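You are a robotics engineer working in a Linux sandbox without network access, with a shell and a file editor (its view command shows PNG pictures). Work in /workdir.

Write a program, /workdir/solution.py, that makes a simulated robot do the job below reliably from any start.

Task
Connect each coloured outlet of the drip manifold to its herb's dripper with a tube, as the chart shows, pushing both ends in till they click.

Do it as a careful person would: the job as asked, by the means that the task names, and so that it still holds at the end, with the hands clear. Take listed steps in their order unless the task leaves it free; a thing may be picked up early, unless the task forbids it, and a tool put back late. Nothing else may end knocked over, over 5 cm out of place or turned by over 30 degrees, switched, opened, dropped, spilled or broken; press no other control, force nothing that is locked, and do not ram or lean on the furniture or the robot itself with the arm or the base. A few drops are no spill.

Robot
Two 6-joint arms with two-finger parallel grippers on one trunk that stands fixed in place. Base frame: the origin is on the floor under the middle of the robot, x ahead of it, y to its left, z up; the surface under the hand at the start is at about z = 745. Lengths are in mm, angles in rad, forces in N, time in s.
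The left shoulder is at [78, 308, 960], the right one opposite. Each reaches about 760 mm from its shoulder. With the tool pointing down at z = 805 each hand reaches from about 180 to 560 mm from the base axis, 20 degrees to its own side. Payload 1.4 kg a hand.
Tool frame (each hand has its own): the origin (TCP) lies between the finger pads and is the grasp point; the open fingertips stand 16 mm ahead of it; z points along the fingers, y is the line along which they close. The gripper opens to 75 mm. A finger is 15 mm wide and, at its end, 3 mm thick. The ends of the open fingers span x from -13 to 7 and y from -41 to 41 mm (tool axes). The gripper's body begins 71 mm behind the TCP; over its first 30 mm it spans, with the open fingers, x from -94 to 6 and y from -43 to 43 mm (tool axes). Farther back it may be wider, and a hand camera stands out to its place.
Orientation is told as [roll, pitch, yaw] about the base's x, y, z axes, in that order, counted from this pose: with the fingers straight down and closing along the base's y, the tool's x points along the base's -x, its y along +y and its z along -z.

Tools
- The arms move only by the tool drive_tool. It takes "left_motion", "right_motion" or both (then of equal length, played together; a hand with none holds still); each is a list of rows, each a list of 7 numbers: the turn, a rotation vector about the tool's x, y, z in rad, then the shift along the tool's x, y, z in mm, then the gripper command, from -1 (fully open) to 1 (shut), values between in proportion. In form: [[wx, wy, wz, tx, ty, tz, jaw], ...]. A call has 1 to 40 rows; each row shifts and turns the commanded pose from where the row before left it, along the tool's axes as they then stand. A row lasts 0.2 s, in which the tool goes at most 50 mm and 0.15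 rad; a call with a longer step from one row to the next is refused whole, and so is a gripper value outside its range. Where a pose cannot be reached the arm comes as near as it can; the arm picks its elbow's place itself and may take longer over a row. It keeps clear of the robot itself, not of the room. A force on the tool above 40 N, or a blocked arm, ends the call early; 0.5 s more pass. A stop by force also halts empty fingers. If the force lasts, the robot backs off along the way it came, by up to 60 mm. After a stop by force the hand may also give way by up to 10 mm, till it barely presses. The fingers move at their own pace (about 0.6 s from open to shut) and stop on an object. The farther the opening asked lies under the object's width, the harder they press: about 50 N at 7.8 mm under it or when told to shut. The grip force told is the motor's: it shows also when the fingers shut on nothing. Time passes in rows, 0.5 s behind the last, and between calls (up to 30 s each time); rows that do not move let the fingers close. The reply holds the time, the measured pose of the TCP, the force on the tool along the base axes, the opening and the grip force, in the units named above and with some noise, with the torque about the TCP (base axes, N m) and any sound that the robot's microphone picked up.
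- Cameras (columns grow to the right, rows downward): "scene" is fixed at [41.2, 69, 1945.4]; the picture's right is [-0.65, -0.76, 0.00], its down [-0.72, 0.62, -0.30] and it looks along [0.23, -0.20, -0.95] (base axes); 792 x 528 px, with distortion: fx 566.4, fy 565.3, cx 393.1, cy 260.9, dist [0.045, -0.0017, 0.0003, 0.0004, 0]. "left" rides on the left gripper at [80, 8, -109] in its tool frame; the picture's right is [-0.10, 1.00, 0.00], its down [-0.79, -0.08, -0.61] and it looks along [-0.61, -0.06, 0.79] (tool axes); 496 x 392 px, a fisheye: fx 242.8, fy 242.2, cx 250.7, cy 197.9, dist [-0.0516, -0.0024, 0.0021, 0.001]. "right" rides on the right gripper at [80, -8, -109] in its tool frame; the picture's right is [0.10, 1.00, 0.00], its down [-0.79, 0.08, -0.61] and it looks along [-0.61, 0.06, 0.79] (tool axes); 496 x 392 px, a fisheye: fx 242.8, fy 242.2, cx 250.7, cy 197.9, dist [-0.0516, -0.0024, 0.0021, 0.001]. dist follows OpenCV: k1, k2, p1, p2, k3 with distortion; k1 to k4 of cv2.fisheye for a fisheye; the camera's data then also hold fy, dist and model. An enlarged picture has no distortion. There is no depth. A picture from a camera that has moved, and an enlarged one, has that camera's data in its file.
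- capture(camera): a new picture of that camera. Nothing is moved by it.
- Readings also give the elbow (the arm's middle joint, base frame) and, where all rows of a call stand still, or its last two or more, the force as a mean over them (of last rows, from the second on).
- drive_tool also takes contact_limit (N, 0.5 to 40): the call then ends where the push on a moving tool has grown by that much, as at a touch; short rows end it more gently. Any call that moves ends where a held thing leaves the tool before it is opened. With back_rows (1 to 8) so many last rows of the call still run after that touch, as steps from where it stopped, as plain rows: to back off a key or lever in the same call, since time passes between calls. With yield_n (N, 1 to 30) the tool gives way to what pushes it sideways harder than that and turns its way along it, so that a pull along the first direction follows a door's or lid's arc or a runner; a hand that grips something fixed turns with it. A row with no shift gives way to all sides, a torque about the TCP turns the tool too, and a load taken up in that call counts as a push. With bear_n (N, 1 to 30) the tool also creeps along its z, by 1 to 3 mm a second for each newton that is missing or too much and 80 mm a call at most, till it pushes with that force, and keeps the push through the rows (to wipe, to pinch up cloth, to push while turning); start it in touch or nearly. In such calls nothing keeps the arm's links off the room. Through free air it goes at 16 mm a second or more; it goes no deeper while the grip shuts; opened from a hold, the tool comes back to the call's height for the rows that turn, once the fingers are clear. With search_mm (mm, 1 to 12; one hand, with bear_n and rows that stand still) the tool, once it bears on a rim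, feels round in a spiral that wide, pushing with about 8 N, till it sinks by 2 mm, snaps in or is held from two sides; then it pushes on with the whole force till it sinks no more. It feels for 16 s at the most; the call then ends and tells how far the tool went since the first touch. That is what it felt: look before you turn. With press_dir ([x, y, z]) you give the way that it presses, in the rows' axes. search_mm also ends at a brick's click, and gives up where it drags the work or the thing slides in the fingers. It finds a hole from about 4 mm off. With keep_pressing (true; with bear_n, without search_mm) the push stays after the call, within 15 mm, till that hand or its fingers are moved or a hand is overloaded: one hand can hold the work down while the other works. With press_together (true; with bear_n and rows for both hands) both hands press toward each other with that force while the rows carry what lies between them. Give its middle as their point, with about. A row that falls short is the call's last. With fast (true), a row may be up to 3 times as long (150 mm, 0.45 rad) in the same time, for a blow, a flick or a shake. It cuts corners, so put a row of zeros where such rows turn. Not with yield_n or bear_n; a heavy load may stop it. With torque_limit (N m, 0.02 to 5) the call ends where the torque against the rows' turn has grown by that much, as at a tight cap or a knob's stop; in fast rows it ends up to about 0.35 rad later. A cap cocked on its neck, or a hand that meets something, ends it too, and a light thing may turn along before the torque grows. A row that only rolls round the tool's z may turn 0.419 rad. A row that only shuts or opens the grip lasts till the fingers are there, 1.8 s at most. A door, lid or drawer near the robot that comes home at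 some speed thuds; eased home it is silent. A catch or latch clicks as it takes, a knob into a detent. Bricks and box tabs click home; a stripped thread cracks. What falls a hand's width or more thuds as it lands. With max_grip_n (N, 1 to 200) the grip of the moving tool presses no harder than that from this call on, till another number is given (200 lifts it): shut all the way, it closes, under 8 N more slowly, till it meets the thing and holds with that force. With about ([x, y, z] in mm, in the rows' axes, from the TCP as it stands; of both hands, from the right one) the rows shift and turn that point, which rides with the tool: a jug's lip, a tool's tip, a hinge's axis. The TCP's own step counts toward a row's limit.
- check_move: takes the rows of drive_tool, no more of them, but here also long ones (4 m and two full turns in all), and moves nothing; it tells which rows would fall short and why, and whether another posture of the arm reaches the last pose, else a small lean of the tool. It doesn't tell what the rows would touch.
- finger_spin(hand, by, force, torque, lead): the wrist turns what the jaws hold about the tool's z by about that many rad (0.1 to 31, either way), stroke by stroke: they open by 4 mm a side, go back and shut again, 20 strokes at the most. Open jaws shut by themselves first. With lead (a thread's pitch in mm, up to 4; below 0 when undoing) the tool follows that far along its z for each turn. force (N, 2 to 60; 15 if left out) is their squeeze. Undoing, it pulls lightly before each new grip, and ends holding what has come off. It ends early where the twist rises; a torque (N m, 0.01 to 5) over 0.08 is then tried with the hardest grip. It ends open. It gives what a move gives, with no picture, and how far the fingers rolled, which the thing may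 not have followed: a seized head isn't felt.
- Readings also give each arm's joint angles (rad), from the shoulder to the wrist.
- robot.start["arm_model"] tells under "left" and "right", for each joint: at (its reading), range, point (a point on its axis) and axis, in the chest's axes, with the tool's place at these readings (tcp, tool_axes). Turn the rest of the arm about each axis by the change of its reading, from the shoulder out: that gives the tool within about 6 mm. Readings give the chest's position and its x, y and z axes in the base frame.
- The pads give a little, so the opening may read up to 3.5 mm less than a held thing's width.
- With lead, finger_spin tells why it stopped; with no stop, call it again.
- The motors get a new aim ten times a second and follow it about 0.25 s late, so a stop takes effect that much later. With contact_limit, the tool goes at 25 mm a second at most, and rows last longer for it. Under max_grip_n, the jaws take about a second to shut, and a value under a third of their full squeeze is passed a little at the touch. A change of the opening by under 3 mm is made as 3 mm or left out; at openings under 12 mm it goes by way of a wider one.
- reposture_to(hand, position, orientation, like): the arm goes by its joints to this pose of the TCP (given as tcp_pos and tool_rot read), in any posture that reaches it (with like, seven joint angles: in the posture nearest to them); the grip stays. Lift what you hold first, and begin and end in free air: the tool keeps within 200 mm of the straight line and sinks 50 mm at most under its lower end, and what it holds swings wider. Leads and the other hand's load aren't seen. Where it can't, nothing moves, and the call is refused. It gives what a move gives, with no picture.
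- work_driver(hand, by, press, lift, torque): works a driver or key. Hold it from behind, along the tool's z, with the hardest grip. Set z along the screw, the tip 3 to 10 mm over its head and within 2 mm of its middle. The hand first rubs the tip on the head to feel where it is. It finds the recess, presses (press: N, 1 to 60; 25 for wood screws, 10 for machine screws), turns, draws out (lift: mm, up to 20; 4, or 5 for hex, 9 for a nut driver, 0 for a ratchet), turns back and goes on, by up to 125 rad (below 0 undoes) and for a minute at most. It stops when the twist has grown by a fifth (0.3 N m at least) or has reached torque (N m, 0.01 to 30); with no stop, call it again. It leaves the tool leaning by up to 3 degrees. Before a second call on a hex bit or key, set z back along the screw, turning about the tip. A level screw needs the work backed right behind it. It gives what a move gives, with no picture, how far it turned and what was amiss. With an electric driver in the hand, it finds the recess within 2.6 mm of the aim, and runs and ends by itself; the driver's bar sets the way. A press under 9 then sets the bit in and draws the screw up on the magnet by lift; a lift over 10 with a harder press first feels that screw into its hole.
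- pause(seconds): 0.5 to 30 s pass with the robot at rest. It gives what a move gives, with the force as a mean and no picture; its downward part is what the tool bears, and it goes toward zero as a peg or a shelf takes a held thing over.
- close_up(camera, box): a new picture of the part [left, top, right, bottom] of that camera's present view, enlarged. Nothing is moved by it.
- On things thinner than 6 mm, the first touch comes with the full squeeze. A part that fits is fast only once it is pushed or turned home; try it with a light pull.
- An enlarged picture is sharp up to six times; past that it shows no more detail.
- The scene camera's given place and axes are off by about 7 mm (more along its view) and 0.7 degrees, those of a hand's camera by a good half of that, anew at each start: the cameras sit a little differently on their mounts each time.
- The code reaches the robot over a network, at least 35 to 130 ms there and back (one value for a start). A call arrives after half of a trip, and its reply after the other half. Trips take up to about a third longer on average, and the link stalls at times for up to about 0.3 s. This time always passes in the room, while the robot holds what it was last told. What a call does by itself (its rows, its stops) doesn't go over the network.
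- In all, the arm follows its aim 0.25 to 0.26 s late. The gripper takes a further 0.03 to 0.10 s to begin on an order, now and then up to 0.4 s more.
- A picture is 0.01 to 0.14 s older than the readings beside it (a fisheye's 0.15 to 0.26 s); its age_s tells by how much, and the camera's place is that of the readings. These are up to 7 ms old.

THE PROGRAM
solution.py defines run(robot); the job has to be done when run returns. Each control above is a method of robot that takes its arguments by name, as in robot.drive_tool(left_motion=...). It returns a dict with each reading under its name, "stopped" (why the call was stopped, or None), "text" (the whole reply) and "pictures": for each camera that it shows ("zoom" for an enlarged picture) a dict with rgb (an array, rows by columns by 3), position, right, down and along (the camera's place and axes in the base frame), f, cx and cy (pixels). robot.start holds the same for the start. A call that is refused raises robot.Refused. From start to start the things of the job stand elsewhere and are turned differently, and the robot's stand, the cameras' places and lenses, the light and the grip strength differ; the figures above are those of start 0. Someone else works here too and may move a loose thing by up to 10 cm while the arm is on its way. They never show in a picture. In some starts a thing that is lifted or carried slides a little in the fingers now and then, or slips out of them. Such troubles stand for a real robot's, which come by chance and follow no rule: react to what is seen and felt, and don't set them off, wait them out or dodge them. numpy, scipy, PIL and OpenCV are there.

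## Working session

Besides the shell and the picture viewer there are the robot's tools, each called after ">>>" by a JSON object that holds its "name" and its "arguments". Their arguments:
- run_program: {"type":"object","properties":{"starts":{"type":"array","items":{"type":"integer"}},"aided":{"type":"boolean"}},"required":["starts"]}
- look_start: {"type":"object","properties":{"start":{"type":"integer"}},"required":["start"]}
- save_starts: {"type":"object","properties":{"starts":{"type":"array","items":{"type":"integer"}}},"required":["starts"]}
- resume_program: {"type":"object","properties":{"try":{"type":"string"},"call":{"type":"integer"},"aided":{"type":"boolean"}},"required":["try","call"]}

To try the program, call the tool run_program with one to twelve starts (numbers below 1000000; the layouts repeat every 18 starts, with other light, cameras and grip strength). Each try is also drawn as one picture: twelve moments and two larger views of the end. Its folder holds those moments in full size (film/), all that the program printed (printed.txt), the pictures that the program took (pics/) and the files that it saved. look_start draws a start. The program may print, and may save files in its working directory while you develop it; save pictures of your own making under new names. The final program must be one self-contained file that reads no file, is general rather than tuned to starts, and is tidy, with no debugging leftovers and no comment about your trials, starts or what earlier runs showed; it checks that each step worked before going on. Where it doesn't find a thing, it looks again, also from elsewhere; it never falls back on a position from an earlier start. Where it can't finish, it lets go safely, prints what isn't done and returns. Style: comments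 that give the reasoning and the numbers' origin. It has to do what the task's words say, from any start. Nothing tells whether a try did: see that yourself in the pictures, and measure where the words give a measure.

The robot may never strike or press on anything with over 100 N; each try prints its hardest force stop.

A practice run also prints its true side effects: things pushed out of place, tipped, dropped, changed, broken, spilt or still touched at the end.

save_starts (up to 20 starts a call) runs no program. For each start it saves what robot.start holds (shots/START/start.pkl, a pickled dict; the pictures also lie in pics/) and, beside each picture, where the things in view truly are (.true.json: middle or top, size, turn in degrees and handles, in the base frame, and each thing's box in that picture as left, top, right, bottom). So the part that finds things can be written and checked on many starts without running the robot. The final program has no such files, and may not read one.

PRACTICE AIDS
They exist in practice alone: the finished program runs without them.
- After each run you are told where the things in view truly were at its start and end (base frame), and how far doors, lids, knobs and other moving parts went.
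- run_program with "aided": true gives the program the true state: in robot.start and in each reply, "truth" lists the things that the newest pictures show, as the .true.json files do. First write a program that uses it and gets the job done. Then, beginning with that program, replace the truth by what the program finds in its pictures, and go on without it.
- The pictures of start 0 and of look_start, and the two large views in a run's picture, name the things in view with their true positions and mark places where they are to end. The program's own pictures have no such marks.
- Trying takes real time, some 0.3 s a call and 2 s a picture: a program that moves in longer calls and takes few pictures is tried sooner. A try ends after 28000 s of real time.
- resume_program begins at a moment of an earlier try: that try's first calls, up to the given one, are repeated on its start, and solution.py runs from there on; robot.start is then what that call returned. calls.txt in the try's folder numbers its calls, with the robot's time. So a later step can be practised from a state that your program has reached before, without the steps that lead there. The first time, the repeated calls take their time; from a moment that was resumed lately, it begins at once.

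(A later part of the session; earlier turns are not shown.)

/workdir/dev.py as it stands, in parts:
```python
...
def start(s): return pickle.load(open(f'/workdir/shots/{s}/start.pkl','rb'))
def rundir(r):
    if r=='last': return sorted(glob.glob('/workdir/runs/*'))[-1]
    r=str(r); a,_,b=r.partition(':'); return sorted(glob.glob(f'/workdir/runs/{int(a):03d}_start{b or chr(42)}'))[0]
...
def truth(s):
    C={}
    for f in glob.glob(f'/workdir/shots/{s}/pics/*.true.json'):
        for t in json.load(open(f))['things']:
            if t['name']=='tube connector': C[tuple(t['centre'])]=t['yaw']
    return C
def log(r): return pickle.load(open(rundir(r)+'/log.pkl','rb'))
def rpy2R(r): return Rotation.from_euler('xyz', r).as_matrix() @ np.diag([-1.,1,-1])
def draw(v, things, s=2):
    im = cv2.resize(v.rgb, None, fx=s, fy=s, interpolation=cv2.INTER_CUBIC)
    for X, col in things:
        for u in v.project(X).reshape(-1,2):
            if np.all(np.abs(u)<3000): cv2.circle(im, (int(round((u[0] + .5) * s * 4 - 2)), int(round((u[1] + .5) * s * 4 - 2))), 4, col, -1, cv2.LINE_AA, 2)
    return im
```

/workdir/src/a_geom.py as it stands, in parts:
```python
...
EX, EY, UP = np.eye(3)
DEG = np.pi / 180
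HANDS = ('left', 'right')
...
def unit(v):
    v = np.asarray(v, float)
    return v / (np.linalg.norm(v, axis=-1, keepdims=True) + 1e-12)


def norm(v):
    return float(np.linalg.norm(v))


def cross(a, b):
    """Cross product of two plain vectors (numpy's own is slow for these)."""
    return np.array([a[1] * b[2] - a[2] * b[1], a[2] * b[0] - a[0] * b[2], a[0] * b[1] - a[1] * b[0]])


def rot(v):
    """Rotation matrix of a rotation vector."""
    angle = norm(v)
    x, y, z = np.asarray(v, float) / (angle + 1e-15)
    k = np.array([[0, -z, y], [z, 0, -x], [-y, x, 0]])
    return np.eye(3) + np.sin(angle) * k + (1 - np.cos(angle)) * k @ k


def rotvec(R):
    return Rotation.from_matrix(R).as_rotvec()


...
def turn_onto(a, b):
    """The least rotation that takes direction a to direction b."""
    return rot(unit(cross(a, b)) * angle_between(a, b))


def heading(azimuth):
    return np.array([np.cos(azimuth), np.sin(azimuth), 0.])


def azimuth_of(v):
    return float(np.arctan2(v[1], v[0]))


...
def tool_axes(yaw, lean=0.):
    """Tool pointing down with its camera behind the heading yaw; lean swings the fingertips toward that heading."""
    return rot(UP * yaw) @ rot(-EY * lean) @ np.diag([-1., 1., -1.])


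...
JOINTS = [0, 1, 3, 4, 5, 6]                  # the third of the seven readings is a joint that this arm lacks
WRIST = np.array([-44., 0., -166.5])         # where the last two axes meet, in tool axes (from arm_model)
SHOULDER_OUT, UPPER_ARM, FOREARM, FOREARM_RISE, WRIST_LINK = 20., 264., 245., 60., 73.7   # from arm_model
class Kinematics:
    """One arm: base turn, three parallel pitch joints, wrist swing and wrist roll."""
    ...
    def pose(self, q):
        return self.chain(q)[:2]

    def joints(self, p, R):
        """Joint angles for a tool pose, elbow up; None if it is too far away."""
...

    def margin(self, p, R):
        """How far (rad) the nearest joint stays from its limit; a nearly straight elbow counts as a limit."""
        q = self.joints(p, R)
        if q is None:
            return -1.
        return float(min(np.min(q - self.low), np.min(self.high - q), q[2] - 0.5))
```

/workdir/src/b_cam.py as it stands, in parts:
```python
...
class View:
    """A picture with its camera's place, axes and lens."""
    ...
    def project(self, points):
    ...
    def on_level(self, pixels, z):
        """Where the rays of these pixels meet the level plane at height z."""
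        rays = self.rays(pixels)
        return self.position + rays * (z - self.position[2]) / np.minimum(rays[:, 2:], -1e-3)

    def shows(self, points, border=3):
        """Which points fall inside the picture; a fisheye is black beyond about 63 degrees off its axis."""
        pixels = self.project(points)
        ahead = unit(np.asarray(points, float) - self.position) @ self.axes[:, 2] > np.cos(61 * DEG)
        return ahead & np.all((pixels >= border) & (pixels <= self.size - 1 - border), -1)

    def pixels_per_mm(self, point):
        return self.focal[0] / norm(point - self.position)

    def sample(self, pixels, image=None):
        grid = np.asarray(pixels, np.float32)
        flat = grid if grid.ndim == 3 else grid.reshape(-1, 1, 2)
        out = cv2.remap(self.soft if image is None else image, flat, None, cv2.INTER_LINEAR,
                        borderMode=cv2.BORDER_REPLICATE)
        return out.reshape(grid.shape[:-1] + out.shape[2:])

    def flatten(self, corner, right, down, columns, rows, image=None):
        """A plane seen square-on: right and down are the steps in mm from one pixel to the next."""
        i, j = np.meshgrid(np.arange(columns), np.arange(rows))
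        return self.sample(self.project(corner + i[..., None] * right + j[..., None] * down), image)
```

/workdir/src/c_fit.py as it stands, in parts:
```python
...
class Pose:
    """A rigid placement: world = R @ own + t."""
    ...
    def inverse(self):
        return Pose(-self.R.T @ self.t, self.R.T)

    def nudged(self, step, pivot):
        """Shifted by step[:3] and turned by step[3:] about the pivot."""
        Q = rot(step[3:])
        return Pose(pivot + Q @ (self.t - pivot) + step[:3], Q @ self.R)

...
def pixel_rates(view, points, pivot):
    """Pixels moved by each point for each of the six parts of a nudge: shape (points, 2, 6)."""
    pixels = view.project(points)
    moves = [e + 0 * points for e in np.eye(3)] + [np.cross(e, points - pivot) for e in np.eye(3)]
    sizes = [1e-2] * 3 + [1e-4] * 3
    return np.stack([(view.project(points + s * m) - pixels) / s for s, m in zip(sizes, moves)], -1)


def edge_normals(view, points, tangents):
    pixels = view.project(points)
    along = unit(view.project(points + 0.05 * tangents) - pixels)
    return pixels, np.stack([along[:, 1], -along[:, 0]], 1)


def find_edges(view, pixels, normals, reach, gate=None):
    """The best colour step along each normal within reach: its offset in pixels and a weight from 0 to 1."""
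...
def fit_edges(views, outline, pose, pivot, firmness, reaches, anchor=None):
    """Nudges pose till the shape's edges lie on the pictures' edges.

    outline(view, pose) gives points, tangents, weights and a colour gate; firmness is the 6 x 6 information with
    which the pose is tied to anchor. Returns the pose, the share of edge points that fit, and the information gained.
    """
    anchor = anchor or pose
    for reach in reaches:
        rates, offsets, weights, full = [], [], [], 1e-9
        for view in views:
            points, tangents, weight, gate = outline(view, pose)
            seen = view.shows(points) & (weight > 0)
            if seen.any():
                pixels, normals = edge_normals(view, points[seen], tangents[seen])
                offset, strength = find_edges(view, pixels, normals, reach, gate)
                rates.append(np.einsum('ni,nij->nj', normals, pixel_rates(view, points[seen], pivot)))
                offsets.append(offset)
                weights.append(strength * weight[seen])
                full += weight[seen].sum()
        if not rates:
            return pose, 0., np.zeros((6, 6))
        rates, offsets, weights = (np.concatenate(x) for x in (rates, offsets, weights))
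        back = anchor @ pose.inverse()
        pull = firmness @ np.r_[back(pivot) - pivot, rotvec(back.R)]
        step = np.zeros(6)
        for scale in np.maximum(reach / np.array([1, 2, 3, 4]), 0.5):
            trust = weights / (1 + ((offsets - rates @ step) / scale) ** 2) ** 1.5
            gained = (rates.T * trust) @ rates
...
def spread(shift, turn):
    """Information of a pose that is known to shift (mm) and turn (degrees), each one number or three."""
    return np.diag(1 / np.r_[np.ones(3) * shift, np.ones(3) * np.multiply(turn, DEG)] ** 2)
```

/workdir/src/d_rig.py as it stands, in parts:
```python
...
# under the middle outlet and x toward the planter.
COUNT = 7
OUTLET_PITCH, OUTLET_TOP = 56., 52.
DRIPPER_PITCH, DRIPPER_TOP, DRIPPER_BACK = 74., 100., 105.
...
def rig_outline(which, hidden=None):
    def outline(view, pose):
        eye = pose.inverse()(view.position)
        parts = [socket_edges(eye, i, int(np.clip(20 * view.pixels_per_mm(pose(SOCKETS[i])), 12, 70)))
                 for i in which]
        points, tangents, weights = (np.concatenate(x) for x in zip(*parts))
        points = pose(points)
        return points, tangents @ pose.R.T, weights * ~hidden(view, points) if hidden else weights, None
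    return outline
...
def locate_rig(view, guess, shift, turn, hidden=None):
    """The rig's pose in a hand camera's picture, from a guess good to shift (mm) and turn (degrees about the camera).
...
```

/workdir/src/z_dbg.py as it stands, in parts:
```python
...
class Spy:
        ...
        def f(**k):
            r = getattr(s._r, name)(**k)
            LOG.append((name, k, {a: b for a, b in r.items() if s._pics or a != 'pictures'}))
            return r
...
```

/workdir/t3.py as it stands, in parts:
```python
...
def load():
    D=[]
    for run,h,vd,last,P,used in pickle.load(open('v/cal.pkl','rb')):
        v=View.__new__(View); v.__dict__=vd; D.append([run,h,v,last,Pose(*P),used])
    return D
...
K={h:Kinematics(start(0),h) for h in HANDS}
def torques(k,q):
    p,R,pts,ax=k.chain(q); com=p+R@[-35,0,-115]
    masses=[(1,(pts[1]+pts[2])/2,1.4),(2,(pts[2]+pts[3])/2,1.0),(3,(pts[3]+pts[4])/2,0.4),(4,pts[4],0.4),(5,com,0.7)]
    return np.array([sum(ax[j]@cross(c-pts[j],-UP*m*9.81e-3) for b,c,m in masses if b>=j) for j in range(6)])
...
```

```bash
cd /workdir; cat > t4.py <<'E'
exec(open('t3.py').read().split("for run in ('13:0'")[0])
print(set(round(c[2]) for s in range(18) for c in truth(s)))
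for run in ('13:0','13:13'):
  L=log(run); st=L[0][2]
  for h in HANDS:
    if run=='13:13' and h=='left': continue
    k=K[h]; aim=Pose(st[h+'_tcp_pos'],rpy2R(st[h+'_tool_rot'])); E=[];Dq=[];T=[]
    for n,a,r in L:
        if h+'_motion' not in a: continue
        for row in a[h+'_motion']:
            qp=k.joints(aim.t,aim.R); aim=aim@Pose(row[3:6],rot(row[:3]))
        qc=k.joints(aim.t,aim.R); q=k.joints(np.array(r[h+'_tcp_pos']),rpy2R(r[h+'_tool_rot']))
        E.append((q-qc)/DEG); Dq.append((qc-qp)/DEG); T.append(torques(k,q))
    E,Dq,T=map(np.array,(E,Dq,T)); print(run,h)
    for j in range(6):
        m=np.abs(Dq[:,j])>0.7; A=np.c_[np.ones(m.sum()),np.sign(Dq[m,j]),T[m,j]-T[m,j].mean()]
        if m.sum()>3: c=np.linalg.lstsq(A,E[m,j],rcond=1e-3)[0]; print('  ',j,m.sum(),c,'res',(E[m,j]-A@c).std().round(2),'all std',E[:,j].std().round(2))
E
python t4.py
```

```text
{752, 753, 757}
13:0 left
   0 11 [ 0.04 -0.11  0.  ] res 0.17 all std 0.21
   1 33 [ 0.06 -0.33  0.14] res 0.25 all std 0.44
   2 47 [ 0.27 -0.24  0.47] res 0.5 all std 0.55
   3 47 [-0.17 -0.25 -0.34] res 0.3 all std 0.38
   4 13 [ 0.06 -0.26 -0.55] res 0.12 all std 0.23
   5 16 [-0.05 -0.17  0.  ] res 0.17 all std 0.21
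13:0 right
   0 16 [ 0.07 -0.1   0.  ] res 0.18 all std 0.21
   1 32 [-0.24 -0.26  0.05] res 0.29 all std 0.38
   2 47 [ 0.21 -0.24 -0.04] res 0.46 all std 0.51
   3 44 [-0.15 -0.13  0.26] res 0.31 all std 0.35
   4 16 [-0.01 -0.23  0.01] res 0.16 all std 0.23
   5 17 [-0.08 -0.26  0.  ] res 0.19 all std 0.29
13:13 right
   0 12 [ 0.02 -0.01  0.  ] res 0.12 all std 0.14
   1 32 [ 0.03 -0.42  0.03] res 0.26 all std 0.46
   2 47 [ 0.12 -0.38 -0.35] res 0.43 all std 0.57
   3 46 [-0.17 -0.21  0.05] res 0.27 all std 0.34
   4 14 [-0.05 -0.19  1.19] res 0.13 all std 0.22
   5 15 [-0.02 -0.16  0.  ] res 0.1 all std 0.18
```

```bash
cd /workdir; cat > t5.py <<'E'
exec(open('dev.py').read())
for s in range(18):
    st=start(s); o=[]
    for cam in ('scene','left','right'):
        v=View(st['pictures'][cam]); hsv=cv2.cvtColor(v.soft/255,cv2.COLOR_RGB2HSV); vals=[]
        for t in json.load(open(glob.glob(f'shots/{s}/pics/*{cam}.true.json')[0]))['things']:
            if 'conn' in t['name']:
                l,tp,r,b=t['box']; w=v.soft[max(tp,0):b+1,max(l,0):r+1].reshape(-1,3); h=hsv[max(tp,0):b+1,max(l,0):r+1].reshape(-1,3)
                if len(w)<20: continue
                k=np.argsort(-(np.minimum(w[:,1],w[:,2])-w[:,0]))[:max(3,len(w)//10)]; x=np.median(h[k],0)
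                if x[1]>0.25 and 140<x[0]<220: vals.append(x)
        if vals: vals=np.array(vals); o.append(f'{cam} n{len(vals)} H{vals[:,0].min():.0f}-{vals[:,0].max():.0f} S{vals[:,1].min():.2f}-{vals[:,1].max():.2f} V{vals[:,2].min():.2f}-{vals[:,2].max():.2f}')
    print(s,' | '.join(o))
E
python t5.py; python - <<'E'
exec(open('/workdir/dev.py').read())
for s in range(18):
    C=truth(s); near=sorted([(int(c[0]),int(c[1]),int(y)+90) for c,y in C.items() if c[0]<450],key=lambda c:-c[1]); print(s,near, start(s)['pictures']['scene']['position'])
E
```

```text
0 [(318, 202, 5), (212, 133, 5), (311, 96, 16), (289, -492, 2), (290, -554, 6)] [  41.2   69.  1945.4]
1 [(306, 235, -4), (213, 202, 191), (215, 137, 5), (235, -429, -5), (274, -504, 1)] [  67.8  184.3 1930.6]
2 [(273, 392, -3), (347, 324, 3), (262, 300, -4), (272, -272, -5), (348, -294, -9)] [ 227.6 -759.8 1586.5]
3 [(258, 196, 2), (298, 158, 0), (304, 117, 1), (278, -500, -2), (353, -578, 12)] [  69.6   28.3 1953.3]
4 [(350, 209, 3), (359, 177, -8), (336, 130, -10), (298, -529, 1), (378, -539, -10)] [  20.7   21.  1961.6]
5 [(274, 197, -7), (200, 129, 6), (273, 105, 5), (336, -476, -13), (216, -561, 10)] [-138.7 -232.9 2267.1]
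6 [(365, 424, 0), (305, 415, -2), (318, 360, 1), (396, -226, -4), (402, -322, -1)] [ 287.4  940.5 1276.4]
7 [(301, 137, 13), (217, 118, -1), (302, 54, 13), (322, -543, -12), (215, -599, -2)] [   6.3  441.9 1751.1]
8 [(259, 483, -15), (280, 360, 0), (311, 328, -2), (271, -274, -15), (390, -326, 6)] [ 206.8  229.8 1908.9]
9 [(217, 238, 0), (210, 206, -1), (284, 140, 6), (248, -416, -14), (261, -513, -1)] [  43.1 -204.7 1978.8]
10 [(284, 376, 3), (359, 365, -5), (376, 328, -15), (263, -276, -4), (324, -367, 0)] [ 134.8 -363.8 1851.7]
11 [(231, 291, 1), (256, 211, 1), (180, 183, 1), (258, -381, -29), (220, -418, 187)] [  48.5  113.8 1887.9]
12 [(296, 333, 7), (408, 319, 171), (297, 294, -6), (293, -323, 1), (285, -363, -1)] [ -27.4 -180.8 2228.5]
13 [(384, 508, -7), (318, 471, -9), (274, 366, 8), (344, -223, 3), (322, -269, 2), (292, -342, -1)] [ 264.2 -847.9 1332. ]
14 [(179, 240, 0), (247, 229, -3), (236, 166, -2), (290, -462, 0), (184, -608, 12)] [  84.   196.7 1931.8]
15 [(272, 398, -3), (324, 340, 1), (264, 266, 8), (363, -299, -7), (305, -349, 7)] [  76.1  611.4 1692.9]
16 [(294, 231, 7), (231, 173, 3), (311, 165, 24), (260, -441, -3), (318, -489, 3)] [ 120.7  502.1 1776.6]
17 [(314, 246, -9), (234, 198, 0), (299, 159, -1), (264, -440, 2), (215, -518, 3), (248, -591, 6)] [  390.6 -1104.8  1354.8]Traceback (most recent call last):
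  File "/workdir/t5.py", line 8, in <module>
    l,tp,r,b=t['box']; w=v.soft[max(tp,0):b+1,max(l,0):r+1].reshape(-1,3); h=hsv[max(tp,0):b+1,max(l,0):r+1].reshape(-1,3)
             ~^^^^^^^
KeyError: 'box'
```

```bash
cd /workdir; sed -i "s/if 'conn' in t\['name'\]:/if 'conn' in t['name'] and 'box' in t:/" t5.py; python t5.py
```

```text
0 scene n10 H174-182 S0.48-0.61 V0.24-0.35 | left n3 H173-179 S0.45-0.59 V0.26-0.37 | right n5 H166-184 S0.34-0.62 V0.20-0.39
1 scene n10 H179-186 S0.45-0.60 V0.22-0.32 | left n4 H173-178 S0.44-0.54 V0.22-0.27 | right n6 H142-180 S0.25-0.61 V0.19-0.34
2 scene n9 H159-182 S0.36-0.62 V0.15-0.33 | left n7 H161-184 S0.25-0.54 V0.18-0.43 | right n7 H167-183 S0.34-0.51 V0.20-0.34
3 scene n10 H167-178 S0.45-0.57 V0.18-0.30 | left n3 H172-179 S0.43-0.58 V0.22-0.30 | right n3 H159-180 S0.35-0.60 V0.19-0.37
4 scene n10 H170-183 S0.35-0.56 V0.24-0.43 | left n3 H175-177 S0.48-0.55 V0.28-0.38 | right n6 H154-179 S0.30-0.59 V0.19-0.37
5 scene n10 H152-178 S0.35-0.59 V0.16-0.34 | left n4 H171-177 S0.44-0.55 V0.27-0.33 | right n6 H147-185 S0.28-0.66 V0.16-0.42
6 scene n10 H179-185 S0.44-0.65 V0.25-0.42 | left n7 H164-184 S0.33-0.60 V0.24-0.37 | right n6 H167-183 S0.40-0.58 V0.21-0.36
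7 scene n8 H176-182 S0.46-0.58 V0.28-0.41 | left n3 H174-181 S0.43-0.56 V0.23-0.35 | right n5 H165-185 S0.35-0.60 V0.26-0.56
8 scene n9 H163-178 S0.26-0.52 V0.29-0.40 | left n7 H155-177 S0.26-0.53 V0.26-0.40 | right n6 H150-170 S0.30-0.47 V0.26-0.42
9 scene n10 H175-183 S0.49-0.62 V0.18-0.31 | left n3 H177-182 S0.51-0.56 V0.21-0.27 | right n8 H149-183 S0.30-0.57 V0.19-0.34
10 scene n10 H164-182 S0.37-0.63 V0.15-0.29 | left n8 H173-182 S0.39-0.57 V0.21-0.30 | right n6 H158-181 S0.35-0.58 V0.20-0.29
11 scene n8 H169-182 S0.40-0.58 V0.23-0.40 | left n9 H151-177 S0.29-0.57 V0.20-0.36 | right n6 H160-184 S0.29-0.61 V0.20-0.33
12 scene n10 H164-179 S0.33-0.51 V0.31-0.50 | left n5 H176-182 S0.29-0.56 V0.28-0.35 | right n6 H153-181 S0.36-0.54 V0.20-0.40
13 scene n10 H171-190 S0.36-0.65 V0.16-0.39 | left n5 H178-188 S0.26-0.56 V0.24-0.38 | right n6 H168-186 S0.44-0.65 V0.18-0.35
14 scene n10 H174-186 S0.43-0.62 V0.19-0.35 | left n3 H175-178 S0.48-0.56 V0.23-0.30 | right n4 H183-185 S0.52-0.60 V0.33-0.42
15 scene n10 H163-186 S0.33-0.60 V0.18-0.46 | left n6 H174-182 S0.43-0.59 V0.23-0.38 | right n4 H167-180 S0.44-0.56 V0.36-0.56
16 scene n8 H170-177 S0.43-0.55 V0.19-0.31 | left n3 H174-178 S0.49-0.54 V0.27-0.30 | right n4 H175-181 S0.47-0.61 V0.34-0.44
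17 scene n9 H172-183 S0.43-0.62 V0.16-0.40 | left n3 H177-179 S0.45-0.53 V0.29-0.32 | right n9 H157-185 S0.29-0.63 V0.20-0.43
```

```bash
cd /workdir; python - <<'E'
s=open('src/c_fit.py').read()
old=s[s.index("        for view in views:\n            points, tangents, weight, gate"):s.index("        if not rates:")]
new='''        for view in views:
            for points, tangents, weight, gate in outline(view, pose):
                seen = view.shows(points) & (weight > 0)
                if seen.any():
                    pixels, normals = edge_normals(view, points[seen], tangents[seen])
                    offset, strength = find_edges(view, pixels, normals, reach, gate)
                    rates.append(np.einsum('ni,nij->nj', normals, pixel_rates(view, points[seen], pivot)))
                    offsets.append(offset)
                    weights.append(strength * weight[seen])
                    full += weight[seen].sum()
'''
s=s.replace(old,new).replace("outline(view, pose) gives points, tangents, weights and a colour gate; firmness is the 6 x 6 information with\n    which the pose is tied to anchor. Returns","outline(view, pose) gives groups of points, tangents, weights and a colour gate; firmness is the 6 x 6\n    information with which the pose is tied to anchor. Returns")
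open('src/c_fit.py','w').write(s)
s=open('src/d_rig.py').read()
s=s.replace("return points, tangents @ pose.R.T, weights * ~hidden(view, points) if hidden else weights, None","return [(points, tangents @ pose.R.T, weights * ~hidden(view, points) if hidden else weights, None)]")
s+='''

def shifted(image, dx, dy):
    return cv2.warpAffine(image, np.float32([[1, 0, dx], [0, 1, dy]]), image.shape[1::-1],
                          flags=cv2.INTER_LINEAR | cv2.WARP_INVERSE_MAP)


def search_rig(view):
    """The rig's pose from an overview, as two rows of seven evenly spaced discs, and how clear they are."""
    corner, cell = np.array([100., -700., TABLE]), 2.

    def discs(height):
        plan = view.flatten(corner + UP * height, cell * EX, cell * EY, 300, 700)
        plan = cv2.GaussianBlur(np.log(plan + 12), (0, 0), 1.5)
        ring = lambda mm, n: np.stack([shifted(plan, *(mm / cell * heading(a))[:2]) for a in np.arange(n) * 2 * np.pi / n])
        face, around = ring(6.6, 8), ring(21, 12)
        colour = face.mean(0)
        steps = np.linalg.norm(around - colour, axis=3) * (0.3 + 0.7 * (around.max(3) < colour.max(2) + 0.1))
        rough = np.linalg.norm(face - colour, axis=3).mean(0)
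        return np.sqrt(np.clip(np.sort(steps, axis=0)[2:8].mean(0) - 1.5 * rough, 0, None))

    def row(likeness, pitch, yaw):
        at = lambda k: shifted(likeness, *(k * pitch / cell * heading(yaw + np.pi / 2))[:2])
        return np.mean([at(k) for k in range(-3, 4)], 0) - 0.5 * np.mean([at(k + 0.5) for k in range(-4, 4)], 0)

    outlets, drippers, best = discs(OUTLET_TOP), discs(DRIPPER_TOP), (-np.inf, None)
    for yaw in np.arange(-12, 13) * DEG:
        behind = cv2.dilate(row(drippers, DRIPPER_PITCH, yaw), np.ones((5, 5), np.uint8))
        total = row(outlets, OUTLET_PITCH, yaw) + shifted(behind, *(DRIPPER_BACK / cell * heading(yaw))[:2])
        j, i = np.unravel_index(total.argmax(), total.shape)
        if total[j, i] > best[0]:
            best = float(total[j, i]), Pose(corner + cell * np.array([i, j, 0]), rot(UP * yaw))
    return best[1], best[0]
'''
s=s.replace("COUNT = 7\n","TABLE = 745.\nCOUNT = 7\n")
open('src/d_rig.py','w').write(s)
E
cat > src/e_conn.py <<'E'


# ---------------------------------------------------------------- tube connectors

# A connector's own frame has its origin in the middle of the teal body's front face and z along the spigot.
BODY_RADIUS, BODY_STRAIGHT, BODY_LENGTH, TAIL_RADIUS = 6.9, 23.5, 30.3, 4.2
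SPIGOT_RADIUS, SPIGOT_LENGTH = 2.15, 10.


def tealness(rgb):
    """0 to 1. Green and blue are about equal and red is well under them; leaves and the outlets fail one or both."""
    r, g, b = rgb[..., 0], rgb[..., 1], rgb[..., 2]
    return np.clip(((np.minimum(g, b) - r - 0.7 * np.abs(g - b)) / (np.maximum(g, b) + 12) - 0.06) / 0.22, 0, 1)


def teal_inside(inner, outer):
    inner, outer = tealness(inner), tealness(outer)
    return np.clip((inner - outer) / 0.4, 0, 1)


def dark_inside(inner, outer):
    return np.clip((outer.max(-1) / (inner.max(-1) + 8) - 1.1) / 0.4, 0, 1)


def silhouette(eye, face, axis):
    """Points on the outline of the teal body with their outward normals; face and axis may be stacks of guesses.

    Also gives how far behind the face each point lies.
    """
    face, axis = face[..., None, :], axis[..., None, :]
    ray = unit(face - 12 * axis - eye)
    side = unit(np.cross(ray, axis))
    ahead = np.cross(side, ray)
    slant = (ahead * axis).sum(-1, keepdims=True)
    taper = np.arctan2(BODY_RADIUS - TAIL_RADIUS, BODY_LENGTH - BODY_STRAIGHT)
    cone = np.arccos(np.clip(-np.sin(taper) / slant, -1, 1))
    squash = np.sqrt(np.maximum(1 - slant ** 2, 0.02))
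    arc = lambda round_ring: np.arctan2(np.sin(round_ring) * squash, np.cos(round_ring))
    tail = np.arctan2(np.sin(cone), np.cos(cone) * squash)
    along = lambda values: np.reshape(values, (-1, 1)) + 0 * slant
    share = np.linspace(0.15, 0.85, 4)
    parts = [(arc(along(np.linspace(5, 80, 8) * DEG)), along(np.zeros(8))),
             (along(np.full(10, np.pi / 2)), along(np.linspace(1, BODY_STRAIGHT - 1, 10))),
             (cone + 0 * along(share), along(BODY_STRAIGHT + share * (BODY_LENGTH - BODY_STRAIGHT))),
             (arc(tail + (np.pi - tail) * along([0.1, 0.25])), along([BODY_LENGTH] * 2))]
    angle, back = (np.concatenate(x + x, -2) for x in zip(*parts))
    angle = angle * np.repeat([1., -1.], angle.shape[-2] // 2)[:, None]
    normals = np.cos(angle) * ahead + np.sin(angle) * side
    radius = np.interp(back, [BODY_STRAIGHT, BODY_LENGTH], [BODY_RADIUS, TAIL_RADIUS])
    radial = unit(normals - (normals * axis).sum(-1, keepdims=True) * axis)
    return face - back * axis + radius * radial, normals, back[..., 0]


def connector_outline(hidden=None):
    def outline(view, pose):
        points, normals, back = silhouette(view.position, pose.t, pose.z)
        weights = np.where((back > 3.5) & (back < 21), 0.3, 1.)       # the faceted middle varies in width
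        if hidden:
            weights = weights * ~hidden(view, points + normals)
        ray = unit(pose.t - view.position)
        side = unit(cross(ray, pose.z))
        ahead = cross(side, ray)
        clear = BODY_RADIUS * max(0., ray @ pose.z) / (ahead @ pose.z) + 1      # the body hides the spigot's root
        along = np.tile([4.5, 5.5, 6.5], 2)
        out = np.repeat([1., -1.], 3)[:, None] * side
        spigot = pose.t + along[:, None] * pose.z + SPIGOT_RADIUS * out
        return [(points, np.cross(ray, normals), weights, teal_inside),
                (spigot, np.cross(ray, out), 1. * (along > clear), dark_inside)]
    return outline


def teal_match(view, teal, face, axis, margin, hidden=None):
    """For stacks of guesses: how teal the picture is just inside the outline and not just outside (at best 1)."""
    points, normals, _ = silhouette(view.position, face, axis)
    step = view.sample(view.project(points - margin * normals), teal) - view.sample(view.project(points + margin * normals), teal)
    weight = ~hidden(view, points + normals) if hidden else np.ones(step.shape)
    return (step * weight).sum(-1) / np.maximum(weight.sum(-1), 20)


def placed(face, axis):
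    return Pose(face, turn_onto(-UP, axis) @ np.diag([-1., 1., -1.]))


def middle_of(connector):
    return connector([0, 0, -BODY_LENGTH / 2])


def resting_height(axis):
    """Height of the front face's middle over the table for a connector that leans on its spigot or lies flat."""
    down = np.clip(-axis[..., 2], 0, 1)
    level = np.sqrt(1 - down ** 2)
    return np.maximum(BODY_RADIUS * level, SPIGOT_LENGTH * down + 1.3 * level)


def tube_behind(view, face, axis):
    """How much darker the picture is where the tube should leave than beyond the spigot's tip (-1 to 1)."""
    side = unit(np.cross(face - view.position, axis))

    def darkest(distances):
        line = face[..., None, :] + distances[:, None] * axis[..., None, :]
        strip = [view.sample(view.project(line + k * side[..., None, :])).max(-1) for k in (-2, 0, 2)]
        return np.min(strip, 0).mean(-1)

    behind, beyond = darkest(np.linspace(-52, -38, 4)), darkest(np.linspace(15, 24, 4))
    return (beyond - behind) / (beyond + behind + 10)


def teal_spots(view):
    """Pixels in the middle of teal patches as big as a connector near the table; larger patches are split."""
    count, labels, stats, _ = cv2.connectedComponentsWithStats((tealness(view.soft) > 0.4).astype(np.uint8))
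    spots = []
    for k in np.flatnonzero(stats[1:, cv2.CC_STAT_AREA] >= 6) + 1:
        pixels = np.argwhere(labels == k)[:, ::-1].astype(float)
        point = view.on_level(pixels.mean(0), TABLE + 10)[0]
        if not (0 < point[0] < 900 and abs(point[1]) < 900):
            continue
        size = len(pixels) / view.pixels_per_mm(point) ** 2 / (2 * BODY_RADIUS * BODY_LENGTH)
        if 0.15 < size < 3.5:
            spots.append(pixels.mean(0))
        if 1.4 < size < 3.5:
            for direction in np.linalg.svd(pixels - pixels.mean(0), full_matrices=False)[2]:
                half = (pixels - pixels.mean(0)) @ direction > 0
                spots += [pixels[half].mean(0), pixels[~half].mean(0)]
    return spots


def connector_at(view, spot, tilts):
    """The connector resting on the table that explains a teal patch best, and how well (at best about 1).

    tilts are the angles from the vertical that come into question.
    """
    axes = np.array([np.sin(t) * heading(a) - np.cos(t) * UP for t in tilts for a in np.arange(0, 360, 10) * DEG])
    middles = view.on_level(np.tile(spot, (len(axes), 1)),
                            TABLE + (resting_height(axes) - 0.47 * BODY_LENGTH * axes[:, 2])[:, None])
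    faces = middles + 0.47 * BODY_LENGTH * axes
    scale = view.pixels_per_mm(middles[0])
    teal = cv2.GaussianBlur(tealness(view.soft), (0, 0), max(0.5, 0.8 * scale))
    margin = max(2., 1.3 / scale)
    merit = teal_match(view, teal, faces, axes, margin) + 0.3 * tube_behind(view, faces, axes)
    best = merit.argmax()
    return placed(faces[best], axes[best]), float(merit[best])


def refine_resting(views, connector, height_doubt=1.5, tilt_doubt=12.):
    """Edge fit of a connector on the table. One picture tells its distance poorly, so its height is kept near."""
    pivot = middle_of(connector)
    level = unit(cross(UP, connector.z))
    firmness = spread([8, 8, height_doubt], 20)
    firmness[3:, 3:] += np.outer(level, level) / (tilt_doubt * DEG) ** 2
    scale = views[-1].pixels_per_mm(pivot)
    reaches = np.maximum(np.array([3., 2., 1.2, 0.7, 0.5]) * scale, 1.5)
    return fit_edges(views, connector_outline(), connector, pivot, firmness, reaches)[:2]
E
cat > t6.py <<'E'
exec(open('dev.py').read())
ims=[]
for s in range(18):
    st=start(s); v=View(st['pictures']['scene']); T=np.array(list(truth(s))); Y=np.array(list(truth(s).values())); t0=time.time()
    F=[connector_at(v,u,[90*DEG]) for u in teal_spots(v)]; o=[]
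    for c,m in sorted(F,key=lambda f:f[0].t[0]):
        mid=c([0,0,-10]); d=np.linalg.norm(T-mid,axis=1); i=d.argmin()
        o.append(f'{mid[0]:.0f},{mid[1]:.0f}:{azimuth_of(-c.z)/DEG:.0f}'+(f'({(Y[i]+180)%180-90:.0f})' if d[i]<30 else '')+f' {m:.2f}')
    if s%3==0: print(s,len(F),round(time.time()-t0,2),' | '.join(o))
    else: print(s,len(F),sum(m>0.4 for c,m in F))
E
python t6.py
```

```text
0 13 0.05 219,148:-0(5) 0.57 | 264,248:10 0.38 | 305,-477:-0(2) 0.64 | 308,-540:10(6) 0.83 | 319,112:20(16) 0.70 | 323,218:10(5) 0.56 | 536,200:-160(13) 0.83 | 579,326:-160 0.97 | 624,-620:170 0.55 | 625,-462:-180(2) 0.77 | 627,-500:-170(2) 0.76 | 629,205:-160(5) 0.94 | 644,249:-170(5) 0.90
1 14 14
2 11 8
3 13 0.05 253,194:-0(2) 0.29 | 275,-497:-0(-2) 0.53 | 296,157:-0(0) 0.58 | 300,116:-0(1) 0.32 | 325,229:-0 0.27 | 359,-573:-140(12) 0.76 | 574,208:-180(2) 0.93 | 581,-578:-160 0.56 | 597,-496:-180(4) 0.55 | 612,157:-180(0) 0.62 | 618,120:-180(1) 0.60 | 643,215:-180 0.78 | 665,-508:-170(12) 0.27
4 13 11
5 11 6
6 14 0.06 307,411:-10(-2) 0.96 | 320,355:-0(1) 1.00 | 329,463:-0 1.00 | 366,420:-10(0) 1.04 | 367,-432:-130 0.57 | 405,-252:80(-4) 0.33 | 411,-346:130(-1) 0.53 | 627,401:-180(-2) 1.05 | 640,360:-180(1) 1.07 | 649,457:-180 1.08 | 684,-393:150 0.75 | 687,424:-180(1) 1.03 | 716,-265:130(-3) 0.48 | 731,-350:170(-1) 0.81
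7 10 10
8 12 11
9 14 0.06 206,230:-0(0) 0.47 | 216,261:-0(0) 0.51 | 239,-610:10 0.94 | 252,-392:-10(-14) 0.79 | 266,-488:-0(-1) 0.87 | 277,348:-0 0.85 | 286,164:-0(6) 0.59 | 531,225:-180(0) 0.76 | 536,264:-180(0) 0.95 | 546,-530:-170 0.97 | 566,-429:-180(-2) 1.00 | 582,-488:-180(-1) 1.00 | 599,350:-180 0.61 | 602,201:-170(6) 0.74
10 13 13
11 11 9
12 13 0.05 286,-357:-0(-1) 0.45 | 294,-317:-0(1) 0.30 | 298,336:10(7) 0.53 | 298,298:-10(-6) 0.36 | 328,516:-10 0.52 | 373,-409:-0 0.57 | 409,321:-10(-9) 0.39 | 603,-362:-180(-1) 0.75 | 611,-314:-180(1) 0.61 | 612,373:-170(7) 0.55 | 615,301:-160(5) 0.40 | 633,423:160 0.51 | 690,-410:-180 0.55
13 16 14
14 14 13
15 11 0.05 271,259:170(8) 0.28 | 324,332:120(1) 0.34 | 367,-311:-10(-7) 0.86 | 394,-427:-0 0.59 | 585,308:-170(8) 0.92 | 596,374:-180(-3) 0.92 | 616,419:-180 0.86 | 629,-323:-170(7) 0.80 | 650,338:-180(1) 0.98 | 687,-353:170(-7) 0.59 | 716,-398:170 0.72
16 10 7
17 10 9
```

```bash
cd /workdir; cat > src/f_arm.py <<'E'


# ---------------------------------------------------------------- calibration

class Calibration:
    """Kalman filter for where the rig stands and for what each arm's readings miss.

    The readings come from the motors, so each joint has an unknown offset, the shoulder sags with reach, and the
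    camera sits a little off its mount. Every picture of the rig tells the camera's true pose and so improves these.
    """
    PER_ARM = 13

    def __init__(self, rig):
        self.state = np.r_[rig.t, azimuth_of(rig.R[:, 0]), np.zeros(2 * self.PER_ARM)]
        # Doubts as the data sheet gives them: scene camera about 20 mm at the table, tool 2 to 6 degrees over six
        # joints, camera mount 4 mm and 0.4 degrees.
        arm = np.r_[[1.6 * DEG] * 6, [3.5] * 3, [0.4 * DEG] * 3, 0.15 * DEG]
        self.cover = np.diag(np.r_[15, 15, 1, 1.5 * DEG, arm, arm] ** 2)

    def own(self, hand):
        first = 4 + self.PER_ARM * HANDS.index(hand)
        return np.arange(first, first + self.PER_ARM)

    def rig(self, state=None):
        state = self.state if state is None else state
        return Pose(state[:3], rot(UP * state[3]))

    def offsets(self, hand, q, state=None):
        own = (self.state if state is None else state)[self.own(hand)]
        reach = UPPER_ARM * np.sin(q[1]) + FOREARM * np.sin(q[1] + q[2])
        return own[:6] + np.eye(6)[1] * (own[12] + 0.1 * DEG) * (reach - 300) / 100

    def camera(self, arm, q, state=None):
        own = (self.state if state is None else state)[self.own(arm.hand)]
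        tool = Pose(*arm.kin.pose(q + self.offsets(arm.hand, q, state)))
        return tool @ arm.mount.nudged(own[6:12], arm.mount.t)

    def mismatch(self, arm, q, seen, state):
        """The nudge about the camera that takes its modelled pose in the rig's frame to the seen one."""
        model = self.rig(state).inverse() @ self.camera(arm, q, state)
        return np.r_[seen.t - model.t, rotvec(seen.R @ model.R.T)]

    def rates(self, arm, q, seen, state):
        now, rates = self.mismatch(arm, q, seen, state), np.zeros((6, len(state)))
        for i in np.r_[0:4, self.own(arm.hand)]:
            rates[:, i] = (now - self.mismatch(arm, q, seen, state + 1e-4 * np.eye(len(state))[i])) / 1e-4
        return now, rates

    def doubt(self, arm):
        """How far off (mm, degrees) the camera's present pose relative to the rig may be."""
        _, rates = self.rates(arm, arm.q, self.rig().inverse() @ self.camera(arm, arm.q), self.state)
        variance = np.diag(rates @ self.cover @ rates.T)
        return np.sqrt(variance[:3].max()) + 1.5, np.sqrt(variance[3:].max()) / DEG + 0.4

    def learn(self, arm, seen, information):
        """Takes in one sighting of the camera's pose in the rig's frame; an implausible one is refused."""
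        # Play in the gears leaves about 1 mm and 0.25 degrees that no offset explains.
        noise = np.linalg.inv(spread(1., 0.25)) + np.linalg.inv(information + spread(30, 10))
        state = self.state
        for _ in range(3):
            miss, rates = self.rates(arm, arm.q, seen, state)
            miss = miss + rates @ (state - self.state)
            weight = np.linalg.inv(rates @ self.cover @ rates.T + noise)
            gain = self.cover @ rates.T @ weight
            state = self.state + gain @ miss
        if miss @ weight @ miss > 40:
            return False
        self.state, self.cover = state, self.cover - gain @ rates @ self.cover
        return True


# ---------------------------------------------------------------- moving an arm

# A joint rests about this far behind its command, held by friction (measured from command against reading).
FRICTION_LAG = np.array([0.12, 0.33, 0.33, 0.25, 0.25, 0.2]) * DEG
JAW_OPEN, JAW_SHUT = -1., 1.
PARKED = np.array([-1.45, -0.25, 1.75, 1.45, np.pi / 2, 0.])      # folded, hand high, turned out to its own side


def jaw_for(opening):
    return 1 - 2 * opening / 75


class Arm:
    """One arm and its camera. Poses given to it and told by it are true ones, by the calibration."""

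    def __init__(self, robot, hand):
        self.robot, self.hand, self.kin = robot, hand, Kinematics(robot.start, hand)
        self.calibration, self.jaw, self.lag = None, JAW_OPEN, np.zeros(6)
        self.take_readings(robot.start)
        self.aim = self.read
        self.lens = View(robot.start['pictures'][hand])
        self.mount = self.read.inverse() @ Pose(self.lens.position, self.lens.axes)

    def take_readings(self, reply):
        tool = Rotation.from_euler('xyz', reply[self.hand + '_tool_rot']).as_matrix() @ tool_axes(0.)
        self.read, self.reply = Pose(reply[self.hand + '_tcp_pos'], tool), reply
        q = self.kin.joints(self.read.t, self.read.R)
        self.q = np.array(reply[self.hand + '_joint angles'])[JOINTS] if q is None else q
        self.width, self.force = reply[self.hand + '_gripper_width'], np.array(reply[self.hand + '_wrist_force'])

    @property
    def pose(self):
        return Pose(*self.kin.pose(self.q + self.calibration.offsets(self.hand, self.q)))

    def joints_for(self, pose):
        """The readings at which the tool truly has this pose, or None."""
        q = self.kin.joints(pose.t, pose.R)
        return None if q is None else q - self.calibration.offsets(self.hand, q)

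    def margin(self, pose):
        q = self.joints_for(pose)
        return -1. if q is None else self.kin.margin(q)

    def rows(self, path, jaw=None):
        steps = [a.inverse() @ b for a, b in zip([self.aim] + path, path)]
        return [[float(x) for x in (*rotvec(s.R), *s.t, self.jaw if jaw is None else jaw)] for s in steps]

    def drive(self, path, **options):
        """Runs through these commanded poses. True if nothing stopped the arm."""
        for first in range(0, len(path), 40):
            part, before, q_before = path[first:first + 40], self.kin.joints(self.aim.t, self.aim.R), self.q
            reply = self.robot.drive_tool(**{self.hand + '_motion': self.rows(part)}, **options)
            self.take_readings(reply)
            stopped = bool(reply['stopped']) or any('out of reach' in key for key in reply)
            after = self.kin.joints(part[-1].t, part[-1].R)
            if stopped or 'bear_n' in options:                   # the robot then goes on from where the tool is
                self.aim, self.lag = self.read, np.zeros(6)
                return not stopped
            if before is not None and after is not None:
                self.lag = np.clip(self.lag + after - before - (self.q - q_before), -FRICTION_LAG, FRICTION_LAG)
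            self.aim = part[-1]
        return True

    def path_to(self, goal, speed, by_joints=False):
        """Commanded poses up to goal, at most speed mm apart, in a straight line or with evenly turning joints."""
        start, turn = self.aim, rotvec(self.aim.R.T @ goal.R)
        first, last = self.kin.joints(start.t, start.R), self.kin.joints(goal.t, goal.R)
        if by_joints and first is not None and last is not None:
            at = lambda s: Pose(*self.kin.pose(first + s * (last - first)))
        else:
            at = lambda s: Pose(start.t + s * (goal.t - start.t), start.R @ rot(s * turn))
        probe = [at(s) for s in np.linspace(0, 1, 9)]
        steps = [a.inverse() @ b for a, b in zip(probe, probe[1:])]
        count = int(8.4 * max(max(norm(s.t) / speed, norm(rotvec(s.R)) / 0.14) for s in steps)) + 1
        return [at(s) for s in np.arange(1, count + 1) / count] + [goal]     # the last row lets the arm come to rest

    def command_for(self, pose):
        """The command that brings the tool to rest at pose: each joint is led by its friction lag."""
        q, now = self.joints_for(pose), self.kin.joints(self.aim.t, self.aim.R)
        if q is None:
            raise Trouble('a pose is out of reach')
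        way = q - self.q
        lead = np.where(np.abs(way) > 0.06 * DEG, np.sign(way) * FRICTION_LAG, self.lag)
        if now is not None and np.abs(way).max() < 8 * DEG:      # nearby, the same sag holds as here
            q = q + np.clip(now - self.q - self.lag, -1.5 * DEG, 1.5 * DEG)
        return Pose(*self.kin.pose(q + lead))

    def move(self, pose, speed=40., by_joints=False, **options):
        return self.drive(self.path_to(self.command_for(pose), speed, by_joints), **options)

    def settle(self, pose, within=1., speed=20.):
        """Moves there and corrects what friction leaves over."""
        for _ in range(3):
            if not self.move(pose, speed):
                return False
            if norm(self.pose.t - pose.t) < within:
                break
        return True

    def grip(self, jaw, **options):
        self.jaw = jaw
        self.drive([self.aim], **options)

    def true_view(self, picture):
        view = View(picture)
        told = Pose(*self.kin.pose(self.q)) @ self.mount
        true = self.calibration.camera(self, self.q) @ told.inverse() @ Pose(view.position, view.axes)
        view.position, view.axes = true.t, true.R
        return view

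    def look(self):
        return self.true_view(self.robot.capture(camera=self.hand)['pictures'][self.hand])

    def look_closely(self, points, border):
        """An enlarged picture of these points with border mm around them."""
        camera = self.calibration.camera(self, self.q)
        self.lens.position, self.lens.axes = camera.t, camera.R
        box = self.lens.box_around(points, border)
        return self.true_view(self.robot.close_up(camera=self.hand, box=box)['pictures']['zoom'])

    def sight_rig(self, view):
        """Finds the rig in this picture and learns from it. Returns the rig's pose in the picture's frame, or None."""
        found = locate_rig(view, self.calibration.rig(), *self.calibration.doubt(self), hidden=self.hides())
        if found is None:
            return None
        rig, _, information = found
        seen = rig.inverse() @ Pose(view.position, view.axes)
        if not self.calibration.learn(self, seen, information):
            return None
        camera = self.calibration.camera(self, self.q)
        view.position, view.axes = camera.t, camera.R
        return camera @ seen.inverse()

    def hides(self):
        """A test of which points this hand's own fingers or body hide from its camera."""
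        to_tool, half = self.pose.inverse(), self.width / 2

        def hidden(view, points):
            eye = to_tool(view.position)
            rays = to_tool(points) - eye
            share = (FINGER_FRONT - eye[0]) / np.minimum(rays[..., 0], -1e-6)      # where a ray passes the fingers
            y, z = np.abs(eye[1] + share * rays[..., 1]), eye[2] + share * rays[..., 2]
            thickness = np.interp(z, [-60, -20, 0, 16], [32, 19, 8, 3])
            return (z < -55) | ((z < FINGER_TIP) & (y > half - 0.5) & (y < half + thickness))
        return hidden


FINGER_FRONT, FINGER_TIP = 5., 16.5          # the fingers' side toward the camera (x) and their ends (z)


class Trouble(Exception):
    """A step did not work; the caller decides whether to try again."""
E
python - <<'E'
s=open('src/a_geom.py').read()
s=s.replace('''    def margin(self, p, R):
        """How far (rad) the nearest joint stays from its limit; a nearly straight elbow counts as a limit."""
        q = self.joints(p, R)
        if q is None:
            return -1.
''','''    def margin(self, q):
        """How far (rad) the nearest joint stays from its limit; a nearly straight elbow counts as a limit."""
''')
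open('src/a_geom.py','w').write(s)
s=open('src/b_cam.py').read()
s=s.replace('''    def sample(self''','''    def box_around(self, points, border):
        """A square part of the picture that holds the points with border mm to spare."""
        points = np.atleast_2d(points)
        pixels = self.project(points)
        half = np.ptp(pixels, axis=0).max() / 2 + border * self.pixels_per_mm(points.mean(0))
        half = np.clip(half, self.size[0] / 14, self.size[1] / 2 - 1)      # past six times, zoom shows nothing more
        middle = np.clip((pixels.min(0) + pixels.max(0)) / 2, half, self.size - half)
        return [int(x) for x in (*(middle - half), *(middle + half))]

    def sample(self''')
open('src/b_cam.py','w').write(s)
E
cat > src/z_dbg.py <<'E'

import pickle, time as _time
np.set_printoptions(precision=1, suppress=True, linewidth=200)
LOG = []; NOTES = []
class Spy:
    def __init__(s, robot, pics=False):
        s._r = robot; s.start = robot.start; s.Refused = robot.Refused; s._pics = pics; s.truth = []; s.n = 0; s.t = 0
        LOG.append(('start', {}, dict(robot.start)))
    def __getattr__(s, name):
        def f(**k):
            r = getattr(s._r, name)(**k); s.n += 1; s.t = r.get('time', s.t)
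            if 'truth' in r: s.truth = r['truth']
            LOG.append((name, k, {a: b for a, b in r.items() if s._pics or a != 'pictures'}))
            odd = [f'{a}={b}' for a, b in r.items() if (a == 'stopped' and b) or not (a.startswith(('left_', 'right_', 'chest')) or a in ('stopped', 'text', 'pictures', 'time', 'truth') or 'allow a turn' in a)]
            if odd and name != 'check_move': print('     #', s.n, str(odd)[:260])
            return r
        return f
    def near(s, p):
        c = [t for t in s.truth if 'conn' in t['name']]
        if not c: return None
        t = min(c, key=lambda t: norm(np.array(t['centre']) - p)); return t['centre'], t.get('yaw'), t.get('tilt')
def note(tag, view, **k):
    d = dict(view.__dict__); d.pop('soft'); d['rgb'] = cv2.imencode('.png', view.rgb)[1]
    NOTES.append((tag, len(LOG) - 1, d, {a: ((b.t, b.R) if isinstance(b, Pose) else b) for a, b in k.items()}))
def save_log():
    pickle.dump(LOG, open('log.pkl', 'wb')); pickle.dump(NOTES, open('notes.pkl', 'wb'))
E
cat >> dev.py <<'E'
def notes(r):
    out=[]
    for tag,n,d,k in pickle.load(open(rundir(r)+'/notes.pkl','rb')):
        v=View.__new__(View); v.__dict__=dict(d); v.rgb=cv2.imdecode(d['rgb'],1); v.soft=cv2.GaussianBlur(v.rgb.astype(np.float32),(0,0),0.7)
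        out.append((tag,n,v,{a:(Pose(*b) if isinstance(b,tuple) and len(b)==2 and np.shape(b[1])==(3,3) else b) for a,b in k.items()}))
    return out
def show_note(nt,s=1):
    tag,n,v,k=nt; th=[]
    if k.get('conn') is not None: th+=[(g[0][g[2]>0],(255,0,255)) for g in connector_outline()(v,k['conn'])]+[(k['conn']([[0,0,10]]),(255,255,0))]
    if k.get('rig') is not None: X=rig_outline(range(14))(v,k['rig'])[0][0]; th.append((X[v.shows(X)],(0,255,0)))
    if k.get('tool') is not None: th.append((k['tool']([[5,sg*k.get('w',13)/2,z] for sg in(-1,1) for z in(16,8,0)]),(255,128,0)))
    im=draw(v,th,s); cv2.putText(im,f'{n} {tag}',(4,22),0,0.8,(255,255,0),2); return im
E
cat > exp.py <<'E'
def park(arms):
    for a in arms: a.drive(a.path_to(Pose(*a.kin.pose(PARKED)),45,True))
def survey(robot,arms):
    park(arms)
    scene=View(robot.capture(camera='scene')['pictures']['scene']); rig,score=search_rig(scene); print('rig',rig.t,azimuth_of(rig.R[:,0])/DEG,score)
    cal=Calibration(rig)
    for a in arms:
        a.calibration=cal; s=1 if a.hand=='left' else -1
        for y,x,z,yaw,lean in ((110,60,205,0,5),(150,20,150,-70,10),(-60,70,175,40,25),(0,40,170,-10,-20)):
            best=None
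            for back in np.arange(0,400,25):
                P=Pose(cal.rig()([x,s*(y+back),z]),tool_axes(s*yaw*DEG,lean*DEG))
                if a.margin(P)>0.12 and P(WRIST)[0]>190: break
            else: continue
            a.move(P,45,True); v=a.look(); d=cal.doubt(a); r=a.sight_rig(v); note('survey',v,rig=r)
            print(a.hand,P.t,'doubt',np.array(d),None if r is None else np.r_[r(SOCKETS[3])-cal.rig()(SOCKETS[3])],cal.state[:3],round(cal.state[3]/DEG,2))
        park([a])
    return cal,scene
def pick(robot,a,cal,c,theta):
    yaw=azimuth_of(-c.z); R=tool_axes(yaw,theta-90*DEG)
    def grasp(c):
        R=tool_axes(azimuth_of(-c.z),theta-90*DEG); return Pose(c([0,0,-14])-R@[-1,0,8],R)
    g=grasp(c); a.jaw=jaw_for(34)
    a.move(Pose(g.t+UP*140,g.R),45,True); v=a.look(); note('over',v)
    F=[connector_at(v,u,[90*DEG]) for u in teal_spots(v)]; print([(f.t,round(m,2)) for f,m in F])
    c=min([f for f,m in F if m>0.5],key=lambda f:norm(f.t-c.t))
    for up in (70,22):
        g=grasp(c); a.settle(Pose(g.t+UP*up,g.R),2,30); v=a.look_closely(c([[0,0,10],[0,0,-30]]),14)
        c,q=refine_resting([v],c,1.5,3); note('fit',v,conn=c,tool=a.pose,w=a.width); print('conn',c([0,0,-10]),c.z*57,round(q,2),robot.near(c.t))
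    g=grasp(c); a.settle(Pose(g.t+UP*7,g.R),1); print('pre',a.pose.t-g.t)
    v=a.look_closely(c([[0,0,10],[0,0,-30]]),14); note('pre',v,conn=c,tool=a.pose,w=a.width)
    a.move(Pose(g.t-UP*10,g.R),3,contact_limit=5); print('touch',a.pose.t,a.pose.t-g.t,a.force)
    a.grip(1.,max_grip_n=200); print('w',a.width,robot.near(c.t))
    v=a.look_closely(c([[0,0,10],[0,0,-30]]),14); note('grip',v,conn=c,tool=a.pose,w=a.width); print(robot.near(c.t))
    return a.pose.inverse()@c
def run(robot):
    robot=Spy(robot)
    try:
        arms=[Arm(robot,h) for h in HANDS]; cal,scene=survey(robot,arms)
        F=[connector_at(scene,u,[90*DEG]) for u in teal_spots(scene)]; rig=cal.rig()
        F=[f for f,m in F if m>0.25 and f.t[0]<450 and rig.inverse()(f.t)[1]>0]; c=min(F,key=lambda f:f.t[1]); c=placed(c.t,-EX)
        a=arms[0]; held=pick(robot,a,cal,c,57*DEG); print('held',held.t,held.z)
        a.move(Pose(a.pose.t+UP*60,a.pose.R),20); c=a.pose@held
        v=a.look_closely(c([[0,0,10],[0,0,-30]]),14); note('lift',v,conn=c,tool=a.pose,w=a.width); print(c([0,0,-10]),robot.near(c.t))
    finally: save_log()
E
cat > mk.sh <<'E'
cd /workdir; cat src/[a-y]_*.py src/z_dbg.py exp.py > solution.py; python -m py_compile solution.py
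E
sh mk.sh
```

```text
(no output)
```

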